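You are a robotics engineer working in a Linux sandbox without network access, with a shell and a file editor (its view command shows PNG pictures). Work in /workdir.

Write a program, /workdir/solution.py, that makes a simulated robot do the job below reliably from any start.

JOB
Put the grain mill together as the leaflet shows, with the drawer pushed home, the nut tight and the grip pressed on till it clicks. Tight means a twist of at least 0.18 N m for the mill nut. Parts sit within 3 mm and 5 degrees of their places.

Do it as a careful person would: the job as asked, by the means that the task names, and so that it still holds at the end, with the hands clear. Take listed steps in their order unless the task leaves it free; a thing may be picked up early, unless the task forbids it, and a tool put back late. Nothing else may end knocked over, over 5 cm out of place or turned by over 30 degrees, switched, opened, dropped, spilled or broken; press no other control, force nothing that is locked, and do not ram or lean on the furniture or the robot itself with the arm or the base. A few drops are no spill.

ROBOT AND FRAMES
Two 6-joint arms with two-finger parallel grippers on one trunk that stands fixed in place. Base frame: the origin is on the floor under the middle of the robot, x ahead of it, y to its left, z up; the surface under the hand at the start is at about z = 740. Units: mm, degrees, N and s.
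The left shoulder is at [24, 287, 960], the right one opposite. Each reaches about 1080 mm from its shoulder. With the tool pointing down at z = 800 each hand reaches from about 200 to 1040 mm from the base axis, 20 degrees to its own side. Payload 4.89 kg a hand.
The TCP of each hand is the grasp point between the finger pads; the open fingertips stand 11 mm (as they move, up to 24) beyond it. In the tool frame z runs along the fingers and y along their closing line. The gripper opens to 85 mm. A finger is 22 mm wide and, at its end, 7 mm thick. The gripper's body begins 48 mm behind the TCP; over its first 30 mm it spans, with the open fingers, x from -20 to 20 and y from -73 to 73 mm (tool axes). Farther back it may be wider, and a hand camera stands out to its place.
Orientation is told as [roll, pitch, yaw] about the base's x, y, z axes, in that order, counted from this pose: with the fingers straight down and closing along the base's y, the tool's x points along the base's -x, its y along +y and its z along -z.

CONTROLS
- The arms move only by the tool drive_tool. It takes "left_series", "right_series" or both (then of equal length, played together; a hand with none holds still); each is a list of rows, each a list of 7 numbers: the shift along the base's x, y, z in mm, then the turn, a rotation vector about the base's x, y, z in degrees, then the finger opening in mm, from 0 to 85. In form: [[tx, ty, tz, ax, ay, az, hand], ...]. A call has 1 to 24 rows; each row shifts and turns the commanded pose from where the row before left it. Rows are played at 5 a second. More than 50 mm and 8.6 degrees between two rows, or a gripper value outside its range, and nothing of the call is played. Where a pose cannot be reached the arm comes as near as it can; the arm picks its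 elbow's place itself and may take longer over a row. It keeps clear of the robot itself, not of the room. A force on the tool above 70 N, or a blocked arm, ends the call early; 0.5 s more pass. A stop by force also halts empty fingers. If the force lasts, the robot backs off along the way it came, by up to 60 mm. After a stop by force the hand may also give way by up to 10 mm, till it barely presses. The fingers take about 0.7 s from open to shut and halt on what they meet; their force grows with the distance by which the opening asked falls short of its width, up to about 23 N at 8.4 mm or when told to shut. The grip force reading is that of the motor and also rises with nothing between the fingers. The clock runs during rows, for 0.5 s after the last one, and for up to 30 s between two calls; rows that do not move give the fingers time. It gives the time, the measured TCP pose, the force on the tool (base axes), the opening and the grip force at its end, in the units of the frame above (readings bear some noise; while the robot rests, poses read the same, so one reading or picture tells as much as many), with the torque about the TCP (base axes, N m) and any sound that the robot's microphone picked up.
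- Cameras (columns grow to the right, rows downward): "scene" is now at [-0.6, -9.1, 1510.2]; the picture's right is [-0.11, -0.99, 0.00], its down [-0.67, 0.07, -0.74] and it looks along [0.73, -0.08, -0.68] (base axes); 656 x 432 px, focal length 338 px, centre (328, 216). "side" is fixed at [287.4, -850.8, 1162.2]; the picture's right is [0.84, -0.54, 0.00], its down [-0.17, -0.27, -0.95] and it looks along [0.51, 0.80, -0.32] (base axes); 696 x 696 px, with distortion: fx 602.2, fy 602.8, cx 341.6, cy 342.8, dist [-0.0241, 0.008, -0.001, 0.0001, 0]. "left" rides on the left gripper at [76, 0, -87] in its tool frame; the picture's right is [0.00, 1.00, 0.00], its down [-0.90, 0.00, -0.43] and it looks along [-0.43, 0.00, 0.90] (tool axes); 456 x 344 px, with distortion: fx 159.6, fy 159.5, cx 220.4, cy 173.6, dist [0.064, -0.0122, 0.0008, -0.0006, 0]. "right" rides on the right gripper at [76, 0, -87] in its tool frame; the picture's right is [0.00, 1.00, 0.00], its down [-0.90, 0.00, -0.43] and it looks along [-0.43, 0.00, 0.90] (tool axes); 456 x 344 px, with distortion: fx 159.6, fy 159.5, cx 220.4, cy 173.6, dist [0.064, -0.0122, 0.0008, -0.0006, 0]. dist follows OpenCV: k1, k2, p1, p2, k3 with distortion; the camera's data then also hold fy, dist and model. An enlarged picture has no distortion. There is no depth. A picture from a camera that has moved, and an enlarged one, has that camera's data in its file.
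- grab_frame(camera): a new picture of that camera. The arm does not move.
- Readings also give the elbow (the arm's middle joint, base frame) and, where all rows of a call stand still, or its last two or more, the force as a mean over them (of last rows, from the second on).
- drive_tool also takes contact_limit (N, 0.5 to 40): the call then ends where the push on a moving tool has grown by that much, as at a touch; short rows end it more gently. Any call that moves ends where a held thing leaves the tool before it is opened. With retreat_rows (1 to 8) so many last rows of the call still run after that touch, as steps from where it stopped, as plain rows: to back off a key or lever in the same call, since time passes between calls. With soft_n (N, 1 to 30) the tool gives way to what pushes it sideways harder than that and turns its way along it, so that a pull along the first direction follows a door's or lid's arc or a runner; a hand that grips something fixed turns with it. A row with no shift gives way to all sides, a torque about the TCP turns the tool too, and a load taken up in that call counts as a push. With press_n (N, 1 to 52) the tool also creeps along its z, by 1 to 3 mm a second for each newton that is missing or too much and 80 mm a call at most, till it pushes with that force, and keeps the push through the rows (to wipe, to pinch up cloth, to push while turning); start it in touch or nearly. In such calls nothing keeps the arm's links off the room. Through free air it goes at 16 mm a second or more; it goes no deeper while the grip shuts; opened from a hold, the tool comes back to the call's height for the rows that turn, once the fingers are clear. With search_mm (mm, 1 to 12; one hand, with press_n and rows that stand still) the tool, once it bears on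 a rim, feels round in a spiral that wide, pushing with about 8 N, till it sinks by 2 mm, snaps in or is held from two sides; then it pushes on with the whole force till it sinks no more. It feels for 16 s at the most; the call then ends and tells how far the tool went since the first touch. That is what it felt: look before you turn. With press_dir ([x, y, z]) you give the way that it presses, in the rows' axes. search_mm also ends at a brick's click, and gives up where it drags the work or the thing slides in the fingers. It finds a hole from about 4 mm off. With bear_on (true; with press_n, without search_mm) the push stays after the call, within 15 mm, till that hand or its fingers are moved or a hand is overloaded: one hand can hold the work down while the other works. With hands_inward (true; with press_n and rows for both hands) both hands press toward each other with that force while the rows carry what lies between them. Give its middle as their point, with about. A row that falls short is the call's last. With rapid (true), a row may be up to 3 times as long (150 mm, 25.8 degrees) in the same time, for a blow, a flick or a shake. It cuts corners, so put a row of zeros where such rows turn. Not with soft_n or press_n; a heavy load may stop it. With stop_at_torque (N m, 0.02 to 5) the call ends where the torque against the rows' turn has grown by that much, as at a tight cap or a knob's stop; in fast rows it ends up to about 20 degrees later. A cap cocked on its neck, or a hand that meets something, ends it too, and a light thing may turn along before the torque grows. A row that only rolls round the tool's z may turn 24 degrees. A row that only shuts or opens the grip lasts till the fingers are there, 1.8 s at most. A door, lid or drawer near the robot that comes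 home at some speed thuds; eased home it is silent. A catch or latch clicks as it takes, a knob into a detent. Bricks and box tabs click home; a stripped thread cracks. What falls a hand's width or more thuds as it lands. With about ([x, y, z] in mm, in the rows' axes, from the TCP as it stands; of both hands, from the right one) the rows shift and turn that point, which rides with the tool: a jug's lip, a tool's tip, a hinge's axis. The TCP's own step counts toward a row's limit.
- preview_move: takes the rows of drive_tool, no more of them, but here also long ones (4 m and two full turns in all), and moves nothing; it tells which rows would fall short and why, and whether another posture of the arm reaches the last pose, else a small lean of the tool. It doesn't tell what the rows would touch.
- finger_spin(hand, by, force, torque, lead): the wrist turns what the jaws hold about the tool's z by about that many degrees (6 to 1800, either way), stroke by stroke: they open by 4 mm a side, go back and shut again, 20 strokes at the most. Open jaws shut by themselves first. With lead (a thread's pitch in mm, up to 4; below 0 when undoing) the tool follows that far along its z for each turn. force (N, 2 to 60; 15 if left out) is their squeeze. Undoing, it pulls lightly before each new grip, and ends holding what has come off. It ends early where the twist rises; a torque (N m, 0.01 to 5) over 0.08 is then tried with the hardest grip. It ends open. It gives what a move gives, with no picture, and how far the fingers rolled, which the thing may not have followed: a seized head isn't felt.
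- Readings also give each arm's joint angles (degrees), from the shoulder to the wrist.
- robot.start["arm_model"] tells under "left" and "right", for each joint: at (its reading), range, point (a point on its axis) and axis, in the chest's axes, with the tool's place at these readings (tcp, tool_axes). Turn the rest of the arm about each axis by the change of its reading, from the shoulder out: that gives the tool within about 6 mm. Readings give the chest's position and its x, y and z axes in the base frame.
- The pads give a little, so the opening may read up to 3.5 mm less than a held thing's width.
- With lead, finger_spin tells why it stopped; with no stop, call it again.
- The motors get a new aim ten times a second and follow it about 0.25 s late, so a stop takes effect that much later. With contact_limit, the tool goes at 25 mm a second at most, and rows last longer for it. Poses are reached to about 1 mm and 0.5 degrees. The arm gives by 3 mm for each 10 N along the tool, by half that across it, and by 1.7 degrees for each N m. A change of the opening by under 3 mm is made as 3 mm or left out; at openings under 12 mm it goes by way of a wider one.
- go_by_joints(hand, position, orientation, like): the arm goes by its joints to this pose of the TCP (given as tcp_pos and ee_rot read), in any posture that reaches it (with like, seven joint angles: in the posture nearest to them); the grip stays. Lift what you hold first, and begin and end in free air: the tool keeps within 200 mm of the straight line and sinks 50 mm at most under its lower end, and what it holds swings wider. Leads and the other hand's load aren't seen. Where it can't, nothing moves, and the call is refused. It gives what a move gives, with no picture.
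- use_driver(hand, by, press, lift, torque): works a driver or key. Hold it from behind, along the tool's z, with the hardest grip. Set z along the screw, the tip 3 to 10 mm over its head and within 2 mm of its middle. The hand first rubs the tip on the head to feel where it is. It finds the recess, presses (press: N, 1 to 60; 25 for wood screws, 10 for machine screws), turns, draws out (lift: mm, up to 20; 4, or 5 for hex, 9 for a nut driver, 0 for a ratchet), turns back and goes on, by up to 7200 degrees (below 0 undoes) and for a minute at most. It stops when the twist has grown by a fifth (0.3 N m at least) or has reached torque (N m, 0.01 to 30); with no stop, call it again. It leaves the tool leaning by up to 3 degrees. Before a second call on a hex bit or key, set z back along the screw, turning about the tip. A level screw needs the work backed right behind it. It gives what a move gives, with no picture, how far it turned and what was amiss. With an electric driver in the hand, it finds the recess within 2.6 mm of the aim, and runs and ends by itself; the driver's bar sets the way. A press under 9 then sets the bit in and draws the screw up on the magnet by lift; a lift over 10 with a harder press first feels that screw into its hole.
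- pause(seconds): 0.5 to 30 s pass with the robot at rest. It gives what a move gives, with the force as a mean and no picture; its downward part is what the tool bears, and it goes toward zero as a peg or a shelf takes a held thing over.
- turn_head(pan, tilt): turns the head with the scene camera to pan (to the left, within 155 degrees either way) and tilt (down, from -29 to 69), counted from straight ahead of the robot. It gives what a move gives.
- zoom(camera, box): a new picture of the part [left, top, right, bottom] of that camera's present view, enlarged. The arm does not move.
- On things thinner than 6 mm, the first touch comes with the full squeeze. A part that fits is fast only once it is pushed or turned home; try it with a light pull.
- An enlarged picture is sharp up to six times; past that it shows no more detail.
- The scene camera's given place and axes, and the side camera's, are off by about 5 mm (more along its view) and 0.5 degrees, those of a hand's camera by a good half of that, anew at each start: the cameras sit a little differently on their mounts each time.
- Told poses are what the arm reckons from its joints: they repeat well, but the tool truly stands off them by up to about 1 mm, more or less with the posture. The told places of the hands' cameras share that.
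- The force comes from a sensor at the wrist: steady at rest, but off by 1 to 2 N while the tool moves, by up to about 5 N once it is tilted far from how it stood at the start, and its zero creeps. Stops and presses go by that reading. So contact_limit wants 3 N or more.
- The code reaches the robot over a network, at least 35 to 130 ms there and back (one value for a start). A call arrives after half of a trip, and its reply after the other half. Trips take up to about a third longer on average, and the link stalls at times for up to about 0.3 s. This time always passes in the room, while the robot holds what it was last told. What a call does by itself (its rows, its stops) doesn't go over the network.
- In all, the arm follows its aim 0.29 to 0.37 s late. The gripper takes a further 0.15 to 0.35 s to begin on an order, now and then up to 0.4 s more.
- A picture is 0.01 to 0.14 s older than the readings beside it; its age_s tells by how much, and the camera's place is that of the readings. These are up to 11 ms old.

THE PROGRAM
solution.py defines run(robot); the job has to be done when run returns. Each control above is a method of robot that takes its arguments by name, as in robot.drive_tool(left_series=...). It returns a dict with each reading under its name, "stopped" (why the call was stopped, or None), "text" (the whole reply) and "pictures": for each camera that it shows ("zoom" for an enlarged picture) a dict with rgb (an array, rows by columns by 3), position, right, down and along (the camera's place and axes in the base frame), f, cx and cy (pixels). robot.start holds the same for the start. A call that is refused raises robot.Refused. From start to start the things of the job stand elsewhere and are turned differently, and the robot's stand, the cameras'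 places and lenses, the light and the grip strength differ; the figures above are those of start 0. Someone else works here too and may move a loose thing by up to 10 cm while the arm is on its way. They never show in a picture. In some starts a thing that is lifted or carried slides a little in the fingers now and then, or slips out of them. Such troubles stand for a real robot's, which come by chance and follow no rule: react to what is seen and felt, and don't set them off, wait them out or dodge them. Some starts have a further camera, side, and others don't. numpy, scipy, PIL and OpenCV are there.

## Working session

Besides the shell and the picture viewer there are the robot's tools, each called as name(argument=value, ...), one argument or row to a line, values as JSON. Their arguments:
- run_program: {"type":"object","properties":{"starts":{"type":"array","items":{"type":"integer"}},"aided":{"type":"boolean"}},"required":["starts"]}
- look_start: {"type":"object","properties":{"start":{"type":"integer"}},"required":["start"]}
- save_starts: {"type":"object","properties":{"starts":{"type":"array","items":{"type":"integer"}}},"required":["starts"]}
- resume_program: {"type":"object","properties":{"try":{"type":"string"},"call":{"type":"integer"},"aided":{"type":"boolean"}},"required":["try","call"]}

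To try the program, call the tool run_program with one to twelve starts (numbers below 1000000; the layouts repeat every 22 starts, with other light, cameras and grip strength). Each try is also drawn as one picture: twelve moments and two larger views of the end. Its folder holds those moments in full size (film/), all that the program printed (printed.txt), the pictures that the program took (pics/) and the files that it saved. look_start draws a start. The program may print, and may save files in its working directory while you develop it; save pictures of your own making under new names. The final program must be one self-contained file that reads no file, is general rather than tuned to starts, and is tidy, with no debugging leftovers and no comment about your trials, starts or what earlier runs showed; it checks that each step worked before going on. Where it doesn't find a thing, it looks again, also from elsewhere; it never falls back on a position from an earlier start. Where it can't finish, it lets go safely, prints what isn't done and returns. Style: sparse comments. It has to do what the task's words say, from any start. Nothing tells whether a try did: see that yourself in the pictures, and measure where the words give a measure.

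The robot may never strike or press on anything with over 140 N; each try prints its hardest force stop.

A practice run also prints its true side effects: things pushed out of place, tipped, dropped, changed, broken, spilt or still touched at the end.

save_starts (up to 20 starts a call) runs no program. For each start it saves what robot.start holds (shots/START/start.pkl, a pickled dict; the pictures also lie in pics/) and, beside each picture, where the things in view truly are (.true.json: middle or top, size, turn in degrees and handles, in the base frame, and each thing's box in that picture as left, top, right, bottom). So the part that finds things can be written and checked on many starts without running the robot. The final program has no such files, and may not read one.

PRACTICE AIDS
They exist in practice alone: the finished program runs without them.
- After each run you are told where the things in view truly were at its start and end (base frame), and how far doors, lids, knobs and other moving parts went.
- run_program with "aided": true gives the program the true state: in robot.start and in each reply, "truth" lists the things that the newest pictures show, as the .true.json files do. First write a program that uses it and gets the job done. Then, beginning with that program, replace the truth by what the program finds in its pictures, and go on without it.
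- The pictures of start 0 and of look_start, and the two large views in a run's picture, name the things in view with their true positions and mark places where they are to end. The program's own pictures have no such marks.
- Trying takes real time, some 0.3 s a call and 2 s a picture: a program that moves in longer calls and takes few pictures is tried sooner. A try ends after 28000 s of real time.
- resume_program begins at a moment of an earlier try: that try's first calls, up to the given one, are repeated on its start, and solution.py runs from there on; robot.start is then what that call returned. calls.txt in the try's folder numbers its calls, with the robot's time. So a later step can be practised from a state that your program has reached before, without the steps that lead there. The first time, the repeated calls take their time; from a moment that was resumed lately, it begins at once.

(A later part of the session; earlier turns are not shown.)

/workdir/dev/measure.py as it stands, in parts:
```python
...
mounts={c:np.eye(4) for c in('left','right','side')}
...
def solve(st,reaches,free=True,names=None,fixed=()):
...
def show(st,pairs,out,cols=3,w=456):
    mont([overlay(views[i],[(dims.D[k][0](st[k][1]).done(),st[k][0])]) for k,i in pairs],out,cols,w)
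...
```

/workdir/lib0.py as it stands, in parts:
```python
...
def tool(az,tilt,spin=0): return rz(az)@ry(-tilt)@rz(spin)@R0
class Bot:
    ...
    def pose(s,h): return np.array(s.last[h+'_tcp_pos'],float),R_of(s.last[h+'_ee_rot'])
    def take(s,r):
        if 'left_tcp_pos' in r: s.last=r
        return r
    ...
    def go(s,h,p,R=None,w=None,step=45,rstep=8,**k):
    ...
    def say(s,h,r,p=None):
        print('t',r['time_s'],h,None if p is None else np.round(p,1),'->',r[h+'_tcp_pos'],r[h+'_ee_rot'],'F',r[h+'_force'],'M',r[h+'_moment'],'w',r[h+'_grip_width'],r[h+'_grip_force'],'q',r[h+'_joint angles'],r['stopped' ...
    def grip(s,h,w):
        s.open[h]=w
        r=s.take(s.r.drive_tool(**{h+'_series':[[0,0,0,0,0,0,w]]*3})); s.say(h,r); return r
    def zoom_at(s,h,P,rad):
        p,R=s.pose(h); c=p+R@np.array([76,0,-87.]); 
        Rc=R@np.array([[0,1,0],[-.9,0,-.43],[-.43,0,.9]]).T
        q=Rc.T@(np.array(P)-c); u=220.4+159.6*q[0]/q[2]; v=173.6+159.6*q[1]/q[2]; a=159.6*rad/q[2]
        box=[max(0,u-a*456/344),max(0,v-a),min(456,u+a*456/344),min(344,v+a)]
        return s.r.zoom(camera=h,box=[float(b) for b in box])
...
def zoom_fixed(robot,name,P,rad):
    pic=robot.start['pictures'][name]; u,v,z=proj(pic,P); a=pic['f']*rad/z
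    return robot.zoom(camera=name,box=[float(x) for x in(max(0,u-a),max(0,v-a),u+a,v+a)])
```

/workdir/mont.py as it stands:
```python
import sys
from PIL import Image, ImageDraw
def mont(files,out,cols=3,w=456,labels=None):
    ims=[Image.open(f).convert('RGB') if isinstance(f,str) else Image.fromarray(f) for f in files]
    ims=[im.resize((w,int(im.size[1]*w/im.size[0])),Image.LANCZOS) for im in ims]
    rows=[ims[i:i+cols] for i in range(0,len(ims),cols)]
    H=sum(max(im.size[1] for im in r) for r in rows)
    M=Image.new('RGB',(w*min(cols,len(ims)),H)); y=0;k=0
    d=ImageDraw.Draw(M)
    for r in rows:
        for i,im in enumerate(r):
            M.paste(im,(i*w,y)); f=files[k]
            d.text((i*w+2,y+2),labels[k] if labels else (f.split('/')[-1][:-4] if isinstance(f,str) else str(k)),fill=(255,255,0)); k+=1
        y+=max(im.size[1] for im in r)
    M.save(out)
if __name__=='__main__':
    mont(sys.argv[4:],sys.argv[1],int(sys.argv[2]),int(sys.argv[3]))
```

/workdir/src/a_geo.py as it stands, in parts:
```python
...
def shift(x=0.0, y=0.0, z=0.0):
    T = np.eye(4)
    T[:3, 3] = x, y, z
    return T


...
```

View /workdir/pics/m.png

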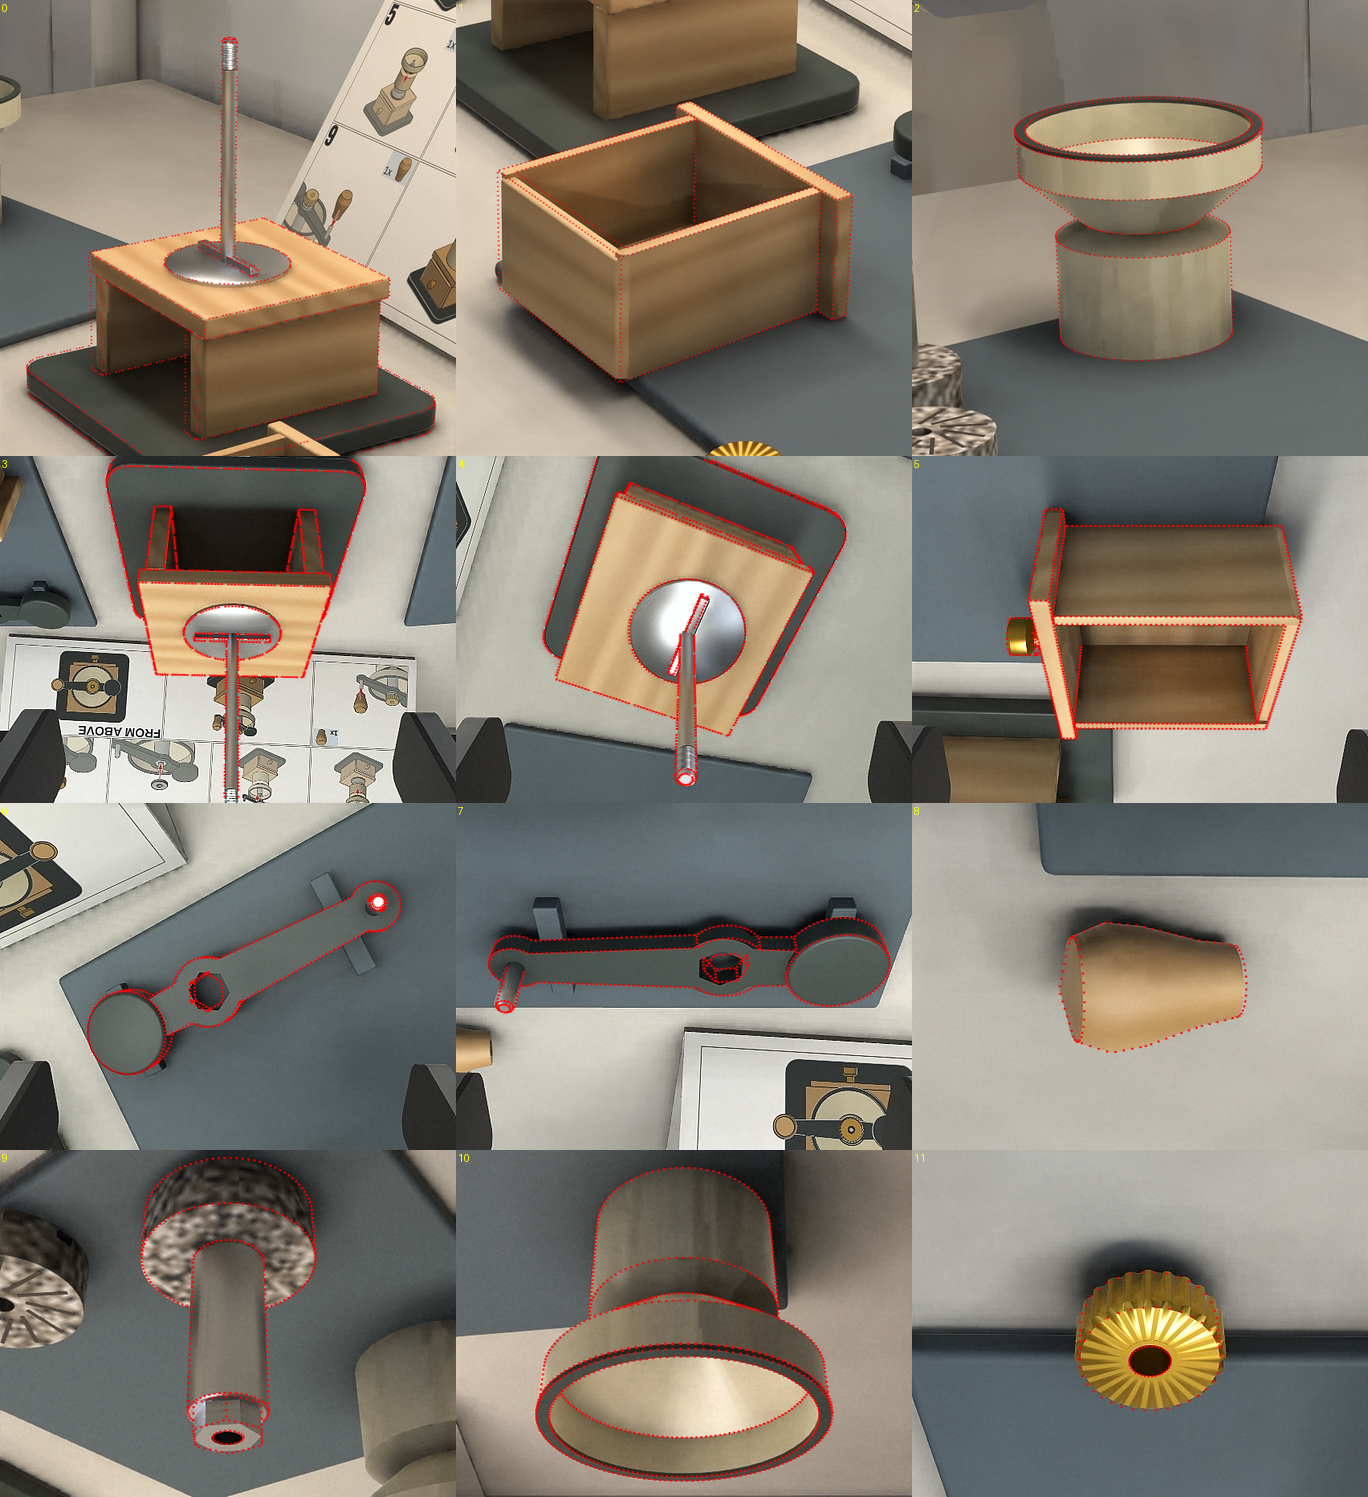

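```bash
cd /workdir; cat > dev/measure2.py <<'EOF'
exec(open('/workdir/dev/measure.py').read().split("if __name__")[0])
st,m=pickle.load(open('/workdir/dev/meas.pkl','rb')); mounts.update(m)
st['mill housing'][1].update(f=48,tf=50,b=58,tb=62,bi=48,bz=12,base=85,dz=82,ky=2.5,w=54.5,i=44)
st['runner stone'][1].update(a0=30,af=18)
st['crank'][1].update(a0=30,af=18.5,px=85,wx=-48,wz=12); st['crank'][0]=st['crank'][0]@shift(2,0,0)
st['flour drawer'][1].update(h=50.5)
solve(st,[1.5,1.5,1.5,1,1,1,.7,.7,.5,.5,.4,.4,.3,.3])
pickle.dump((st,mounts),open('/workdir/dev/meas2.pkl','wb'))
show(st,[('mill housing',0),('flour drawer',4),('runner stone',1),('mill housing',25),('crank',19),('flour drawer',17)],'/workdir/pics/m.png',2,690)
EOF
python3 dev/measure2.py
```

```text
left [0.36 0.99 0.19] [-0.04 -0.15  0.12]
right [-0.13 -1.67 -0.05] [-0.2  -0.46 -0.32]
side [ 0.01 -1.69  1.85] [-0.03 -0.04  0.14]
mill housing 0.76 [-0.8  0.2  0.6] -91.6 {'base': 84.6, 'br': 17.8, 'bz': 13.5, 'w': 54.7, 'i': 43.3, 'f': 49.4, 'b': 60.0, 'bi': 48.0, 'wz': 69.8, 'tx': 58.6, 'tf': 51.0, 'tb': 62.5, 'tz': 80.4, 'dr': 33.3, 'dz': 83.2, 'kx': 25.8, 'ky': 1.9, 'kz': 87.0, 'sr': 3.9, 'sz': 203.2, 'sc': 1.1}
flour drawer 0.75 [-0.7 -0.1  0.1] 90.9 {'w': 42.1, 'i': 37.3, 'h': 51.7, 'l': 93.5, 'li': 88.1, 'fz': 4.0, 'pw': 51.5, 'pt': 7.4, 'p0': 0.4, 'ph': 52.2, 'kz': 27.8, 'nr': 4.8, 'k0': 15.2, 'kr': 8.5, 'k1': 26.9}
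bed stone 0.85 [ 0.2 -0.1  0. ] 96.0 {'hr': 4.4, 'r': 29.1, 'h': 20.0}
runner stone 0.67 [-0.3 -0.4 -0.3] -82.0 {'r': 29.0, 'h': 19.5, 'tr': 11.8, 'tz': 75.7, 'af': 17.1, 'a0': 30.8, 'hz': 83.4, 'hr': 4.5}
hopper 0.67 [ 0.3 -1.1  0.3] 40.0 {'br': 38.2, 'bz': 46.3, 'nr': 26.4, 'nz': 53.3, 'or': 52.7, 'oz': 76.0, 'h': 94.5, 'rr': 53.3, 'ir': 49.0, 'iz': 76.2, 'hr': 18.9, 'hz': 52.2}
thrust washer 0.64 [-0.2  0.2 -0.2] -90.0 {'hr': 4.2, 'r': 12.7, 'h': 3.6}
mill nut 0.55 [-0.1  0.1 -0. ] 0.3 {'hr': 4.2, 'br': 7.2, 'bz': 5.3, 'r': 14.3, 'h': 16.5}
crank grip 0.66 [-0.2 -0.  -0.1] -106.6 {'r0': 8.5, 'r1': 10.2, 'z1': 9.7, 'r2': 14.0, 'z2': 22.7, 'r3': 15.1, 'z3': 30.9, 'r4': 12.1, 'z4': 38.4, 'h': 41.9}
crank 0.76 [-0.6 -0.  -0.2] -90.0 {'hub': 16.6, 'w1': 11.5, 'w2': 8.4, 'pr': 11.1, 'px': 85.0, 'wx': -47.7, 'wr': 20.8, 'w0': 10.5, 't': 7.8, 'af': 17.4, 'a0': 29.8, 'wz': 10.2, 'nr': 3.6, 'nz': 29.8}
```

View /workdir/pics/m.png

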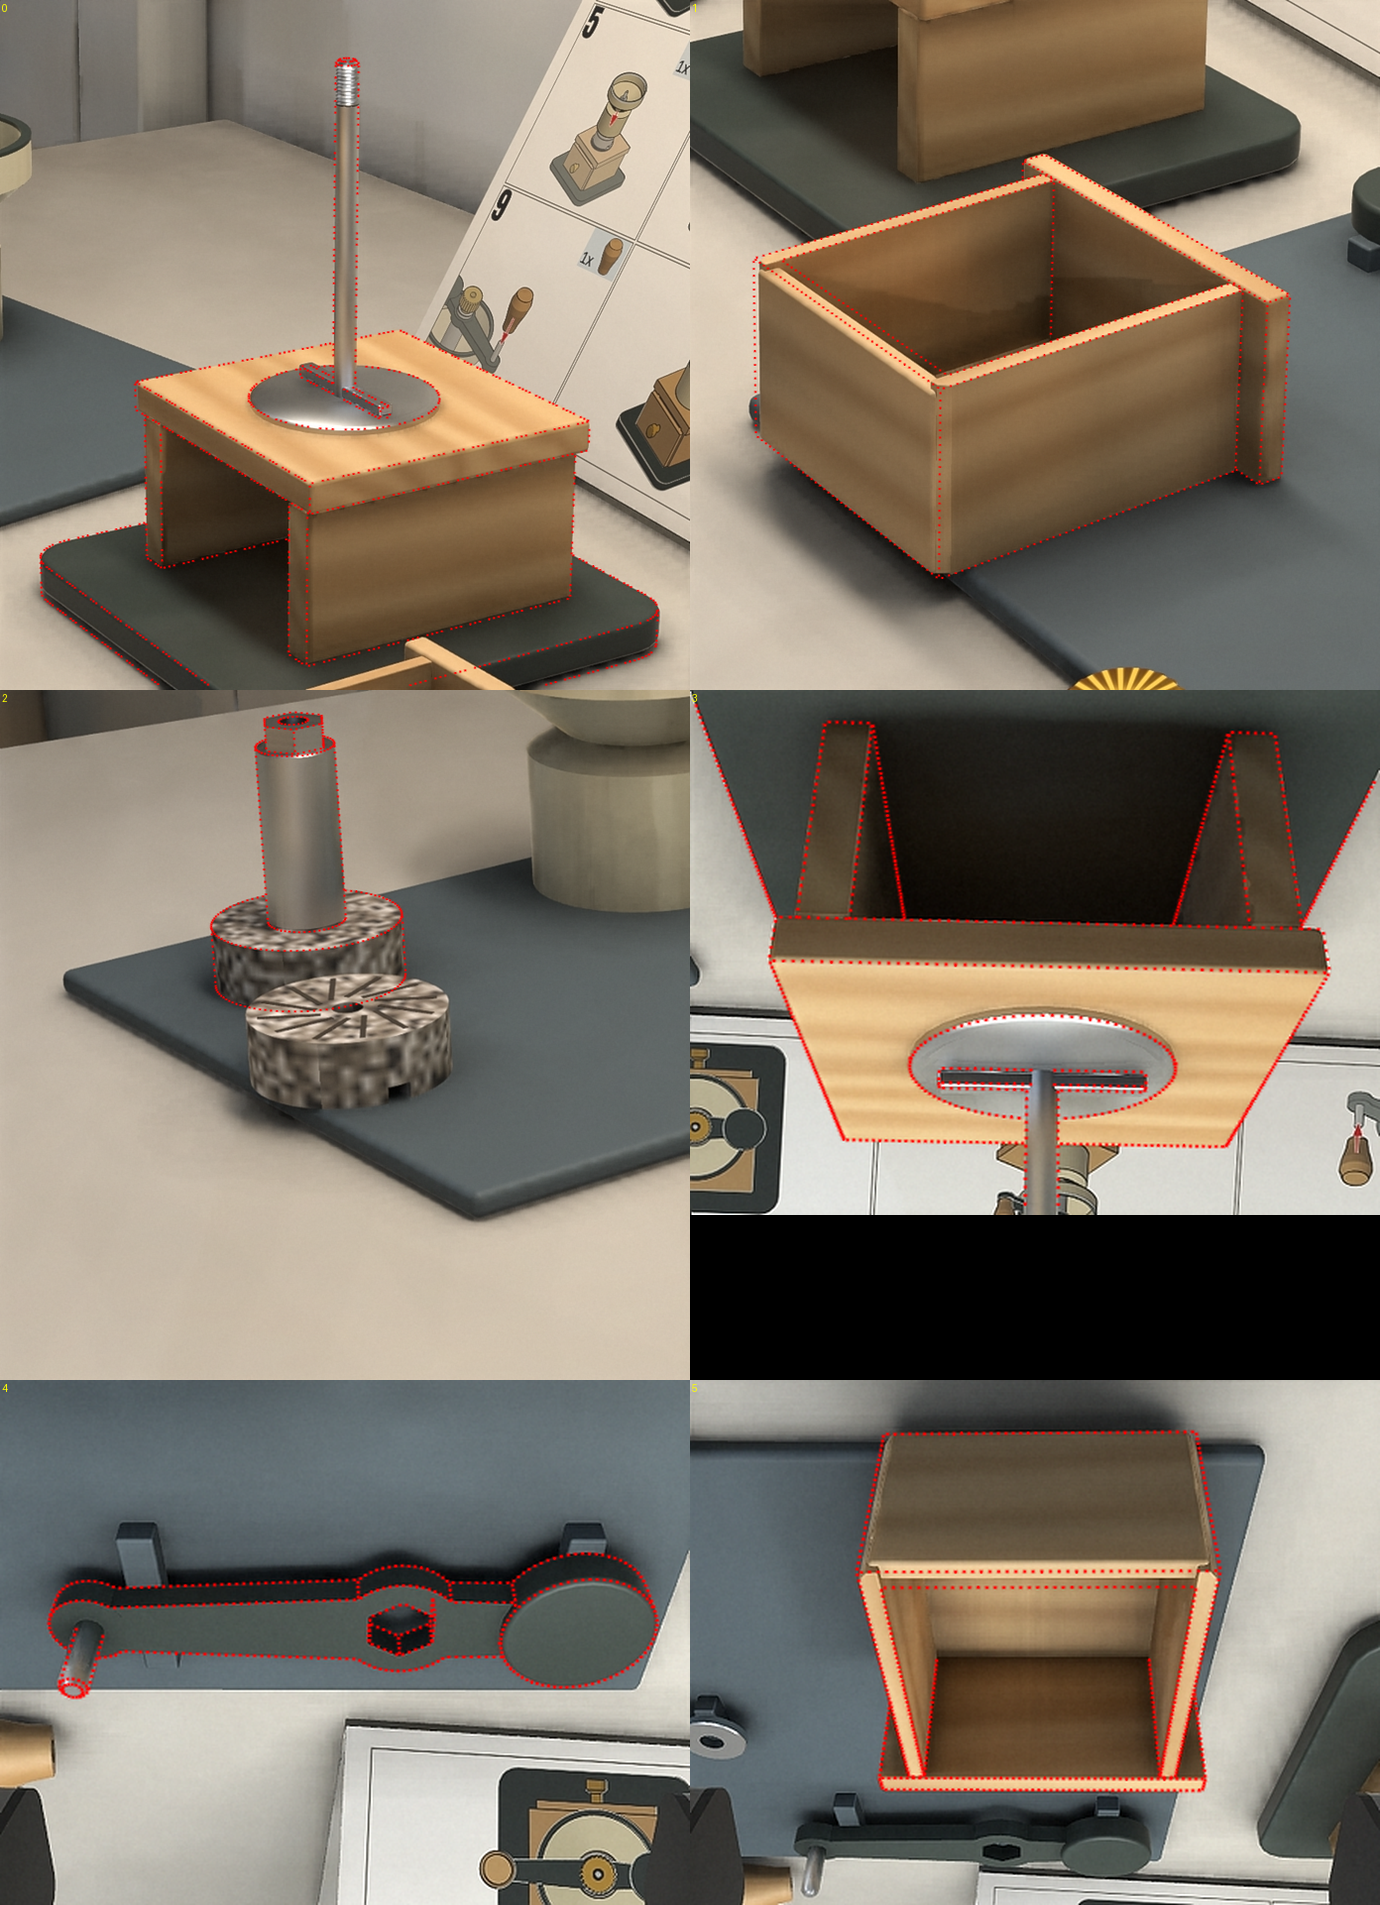

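```bash
cd /workdir
cat > solution.py <<'EOF'
import sys,os,pickle; sys.path.insert(0,'/workdir')
from lib0 import *
def run(robot):
    b=Bot(robot); T={t['name']:np.array(t['centre']) for t in robot.start['truth']}
    H=T['mill housing']; h='right'
    b.say=lambda h,r,p=None: print(r['time_s'],None if p is None else np.round(p,1),r[h+'_tcp_pos'],r[h+'_ee_rot'],'F',r[h+'_force'],r[h+'_moment'],r[h+'_grip_width'],r['stopped'])
    R=tool(80,42,170)
    b.go(h,[650,-300,1000],tool(40,20,90),w=30)
    b.go(h,[H[0],H[1]-60,980],tool(80,42,90))
    b.go(h,[H[0],H[1]-60,980],tool(80,42,180))
    for d in ([.3,0,0],[.3,0,0],[.3,0,0],[-.3,0,0],[-.3,0,0],[-.3,0,0],[0,0,0],[0,.5,0],[0,.5,0],[0,-.5,0],[0,-.5,0],[0,0,-1],[0,0,1]):
        r=b.take(robot.drive_tool(right_series=[[*d,0,0,0,30]])); b.say(h,r,d)
    b.say(h,b.take(robot.pause(seconds=1)))
    zoom_fixed(robot,'side',np.array([H[0],H[1]-120,1040]),150)
    b.go(h,[H[0]-8,H[1]-45,860])
    b.go(h,[H[0],H[1]-3,858],contact_limit=10)
    b.grip(h,0)
    zoom_fixed(robot,'side',np.array([H[0],H[1],860]),150)
    b.zoom_at(h,[H[0],H[1],830],60)
    for i in range(6):
        r=b.take(robot.drive_tool(right_series=[[-2,0,0,0,0,0,0]])); b.say(h,r)
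    for i in range(4):
        r=b.take(robot.drive_tool(right_series=[[-6,0,0,0,0,0,0]]*9)); b.say(h,r)
    zoom_fixed(robot,'side',np.array([H[0]-220,H[1],860]),150)
    b.grip(h,30)
    p=b.pose(h)[0]; b.go(h,p+[-8,-45,10]); b.go(h,p+[-8,-45,130])
    robot.grab_frame(camera='scene')
    zoom_fixed(robot,'side',np.array([H[0]-225,H[1],925]),40)
EOF
```

```text
(no output)
```

run_program(
  starts=[0],
  aided=true,
)

```text
start 0: the program ran to its end; ended at 49 s after 39 calls; force stops 0; side effects: none; picture: runs/005_start0/film.png
truly, at the start (base frame, mm): mill housing middle [833.0, -61.0, 841.0], turned -92.0 degrees; bed stone middle [682.0, 168.0, 758.0], turned 96.0 degrees; runner stone middle [703.0, 250.0, 790.0], turned -82.0 degrees; hopper middle [836.0, 285.0, 795.0], turned 40.0 degrees; crank middle [890.0, -283.0, 771.0], turned -90.0 degrees; thrust washer middle [805.0, -380.0, 758.0], turned -90.0 degrees; flour drawer middle [727.0, -252.0, 774.0], turned 91.0 degrees; crank grip middle [962.0, -406.0, 753.0], turned -11.0 degrees; mill nut middle [665.0, -374.0, 749.0], turned 105.0 degrees; stone board middle [786.0, 201.0, 744.0], turned -82.0 degrees
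truly, at the end (base frame, mm): mill housing middle [833.0, -61.0, 841.0], turned -92.0 degrees; bed stone middle [682.0, 168.0, 758.0], turned 96.0 degrees; runner stone middle [703.0, 250.0, 790.0], turned -82.0 degrees; hopper middle [836.0, 285.0, 795.0], turned 40.0 degrees; crank middle [890.0, -283.0, 771.0], turned -90.0 degrees; thrust washer middle [805.0, -380.0, 758.0], turned -90.0 degrees; flour drawer middle [727.0, -252.0, 774.0], turned 91.0 degrees; crank grip middle [962.0, -406.0, 753.0], turned -11.0 degrees; mill nut middle [665.0, -374.0, 749.0], turned 105.0 degrees; crank board middle [805.0, -310.0, 748.0], turned -90.0 degrees; stone board middle [786.0, 201.0, 744.0], turned -82.0 degrees
-0.1, 0.01] 30.1 None
16.6 [0.  0.5 0. ] [832.9, -117.2, 979.9] [-41.2, 7.5, 177.1] F [0.6, -0.3, -1.9] [0.21, -0.03, 0.06] 30.1 None
17.6 [ 0.  -0.5  0. ] [832.9, -117.2, 979.9] [-41.2, 7.5, 177.1] F [0.5, -0.5, -2.1] [0.25, -0.05, 0.05] 30.1 None
18.7 [ 0.  -0.5  0. ] [832.9, -118.3, 980.0] [-41.2, 7.5, 177.1] F [0.4, -0.1, -2.4] [0.24, -0.06, 0.04] 30.1 None
19.7 [ 0  0 -1] [832.8, -118.3, 979.1] [-41.2, 7.5, 177.1] F [0.7, -0.2, -2.5] [0.26, -0.04, 0.04] 30.1 None
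20.7 [0 0 1] [832.7, -118.4, 980.0] [-41.2, 7.5, 177.1] F [0.3, 0.1, -2.5] [0.23, -0.08, 0.02] 30.1 None
22.3 None [832.8, -118.4, 980.0] [-41.2, 7.5, 177.1] F [0.5, 0.0, -2.4] [0.22, -0.06, 0.03] 30.1 None
23.8 [ 825. -106.  860.] [824.6, -105.8, 860.1] [-41.3, 7.5, 177.1] F [0.6, 0.5, -2.2] [0.16, -0.02, 0.05] 30.1 None
25.4 [833. -64. 858.] [827.4, -96.0, 859.6] [-41.3, 7.5, 177.1] F [1.0, -1.1, -2.5] [0.19, -0.05, 0.01] 29.4 stopped in row 1 (right hand): the force on the tool changed by as much as was asked; the commanded pose now lies on the row's line, as far along as the tool got
27.4 None [827.2, -96.0, 859.6] [-41.3, 7.5, 177.1] F [0.4, 0.0, -2.1] [0.2, -0.05, 0.02] 0.0 None
28.6 None [825.3, -95.5, 859.5] [-41.3, 7.5, 177.1] F [1.3, -0.1, -2.1] [0.2, 0.05, 0.11] 0.0 None
29.6 None [823.1, -95.2, 859.2] [-41.3, 7.5, 177.1] F [0.6, 0.3, -2.1] [0.15, -0.03, 0.03] 0.0 None
30.6 None [821.0, -96.4, 859.4] [-41.3, 7.5, 177.1] F [1.2, 0.7, -2.8] [0.19, 0.03, 0.08] 0.0 None
31.7 None [819.0, -96.0, 859.7] [-41.3, 7.5, 177.1] F [1.1, 0.3, -2.2] [0.17, 0.02, 0.08] 0.0 None
32.7 None [817.2, -95.8, 859.6] [-41.3, 7.5, 177.1] F [0.5, 0.7, -2.4] [0.15, -0.05, 0.02] 0.0 None
33.7 None [815.1, -95.3, 859.7] [-41.3, 7.5, 177.1] F [1.4, 0.3, -2.2] [0.19, 0.04, 0.12] 0.0 None
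36.3 None [761.0, -95.6, 859.6] [-41.3, 7.5, 177.1] F [0.9, 0.3, -2.5] [0.19, 0.01, 0.07] 0.0 None
38.9 None [706.9, -95.8, 859.9] [-41.3, 7.5, 177.1] F [1.1, 0.3, -2.2] [0.17, 0.02, 0.08] 0.0 None
41.6 None [653.0, -95.6, 859.7] [-41.3, 7.5, 177.1] F [0.8, 0.0, -2.4] [0.24, -0.02, 0.07] 0.0 None
44.2 None [599.1, -95.4, 859.7] [-41.3, 7.5, 177.1] F [1.5, -0.2, -2.4] [0.24, 0.06, 0.14] 0.0 None
46.3 None [598.8, -95.3, 859.7] [-41.3, 7.5, 177.1] F [1.0, 0.1, -2.2] [0.19, 0.0, 0.08] 30.1 None
47.5 [ 590.8 -140.3  869.7] [593.3, -127.5, 867.1] [-41.3, 7.5, 176.5] F [0.5, 0.6, -2.7] [0.19, -0.05, 0.02] 30.1 None
49.0 [ 590.8 -140.3  989.7] [591.4, -134.9, 959.5] [-41.2, 7.5, 175.9] F [0.7, 0.1, -2.8] [0.26, -0.04, 0.03] 30.1 None
```

```bash
cd /workdir; D=$(ls -d runs/* | tail -1); head -22 $D/printed.txt; python3 mont.py pics/m.png 3 456 $(ls $D/pics/*.png | grep -v 000_)
```

```text
4.2 [ 650 -300 1000] [649.3, -300.3, 999.7] [-20.0, -0.1, 130.1] F [-0.2, -0.4, -0.3] [0.07, -0.05, -0.01] 30.1 None
6.2 [ 833. -121.  980.] [832.1, -120.5, 979.7] [-41.5, -0.2, 169.7] F [0.3, 0.1, -2.0] [0.15, -0.06, 0.02] 30.1 None
7.4 [ 833. -121.  980.] [832.7, -118.2, 979.9] [-41.2, 7.6, 177.2] F [0.3, -0.3, -2.0] [0.24, -0.06, 0.04] 30.1 None
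8.5 [0.3 0.  0. ] [832.6, -118.2, 979.8] [-41.2, 7.5, 177.1] F [0.3, -0.3, -1.8] [0.22, -0.06, 0.04] 30.1 None
9.5 [0.3 0.  0. ] [833.6, -118.4, 979.5] [-41.2, 7.5, 177.1] F [0.4, -0.4, -2.2] [0.26, -0.07, 0.07] 30.1 None
10.5 [0.3 0.  0. ] [833.6, -118.4, 979.6] [-41.2, 7.5, 177.1] F [0.2, -0.6, -2.1] [0.27, -0.09, 0.05] 30.1 None
11.5 [-0.3  0.   0. ] [833.6, -118.4, 979.6] [-41.2, 7.5, 177.1] F [0.3, -0.3, -2.3] [0.26, -0.08, 0.06] 30.1 None
12.6 [-0.3  0.   0. ] [833.6, -118.4, 979.7] [-41.2, 7.5, 177.1] F [0.4, -0.5, -2.0] [0.26, -0.07, 0.07] 30.1 None
13.6 [-0.3  0.   0. ] [832.7, -118.4, 979.8] [-41.2, 7.5, 177.1] F [0.1, -0.5, -2.1] [0.25, -0.08, 0.02] 30.1 None
14.6 [0 0 0] [832.8, -118.5, 979.8] [-41.2, 7.5, 177.1] F [0.1, -0.4, -2.5] [0.27, -0.09, 0.02] 30.1 None
15.6 [0.  0.5 0. ] [832.8, -118.4, 979.8] [-41.2, 7.5, 177.1] F [0.0, -0.4, -2.3] [0.27, -0.1, 0.01] 30.1 None
16.6 [0.  0.5 0. ] [832.9, -117.2, 979.9] [-41.2, 7.5, 177.1] F [0.6, -0.3, -1.9] [0.21, -0.03, 0.06] 30.1 None
17.6 [ 0.  -0.5  0. ] [832.9, -117.2, 979.9] [-41.2, 7.5, 177.1] F [0.5, -0.5, -2.1] [0.25, -0.05, 0.05] 30.1 None
18.7 [ 0.  -0.5  0. ] [832.9, -118.3, 980.0] [-41.2, 7.5, 177.1] F [0.4, -0.1, -2.4] [0.24, -0.06, 0.04] 30.1 None
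19.7 [ 0  0 -1] [832.8, -118.3, 979.1] [-41.2, 7.5, 177.1] F [0.7, -0.2, -2.5] [0.26, -0.04, 0.04] 30.1 None
20.7 [0 0 1] [832.7, -118.4, 980.0] [-41.2, 7.5, 177.1] F [0.3, 0.1, -2.5] [0.23, -0.08, 0.02] 30.1 None
22.3 None [832.8, -118.4, 980.0] [-41.2, 7.5, 177.1] F [0.5, 0.0, -2.4] [0.22, -0.06, 0.03] 30.1 None
23.8 [ 825. -106.  860.] [824.6, -105.8, 860.1] [-41.3, 7.5, 177.1] F [0.6, 0.5, -2.2] [0.16, -0.02, 0.05] 30.1 None
25.4 [833. -64. 858.] [827.4, -96.0, 859.6] [-41.3, 7.5, 177.1] F [1.0, -1.1, -2.5] [0.19, -0.05, 0.01] 29.4 stopped in row 1 (right hand): the force on the tool changed by as much as was asked; the commanded pose now lies on the row's line, as far along as the tool got
27.4 None [827.2, -96.0, 859.6] [-41.3, 7.5, 177.1] F [0.4, 0.0, -2.1] [0.2, -0.05, 0.02] 0.0 None
28.6 None [825.3, -95.5, 859.5] [-41.3, 7.5, 177.1] F [1.3, -0.1, -2.1] [0.2, 0.05, 0.11] 0.0 None
29.6 None [823.1, -95.2, 859.2] [-41.3, 7.5, 177.1] F [0.6, 0.3, -2.1] [0.15, -0.03, 0.03] 0.0 None
```

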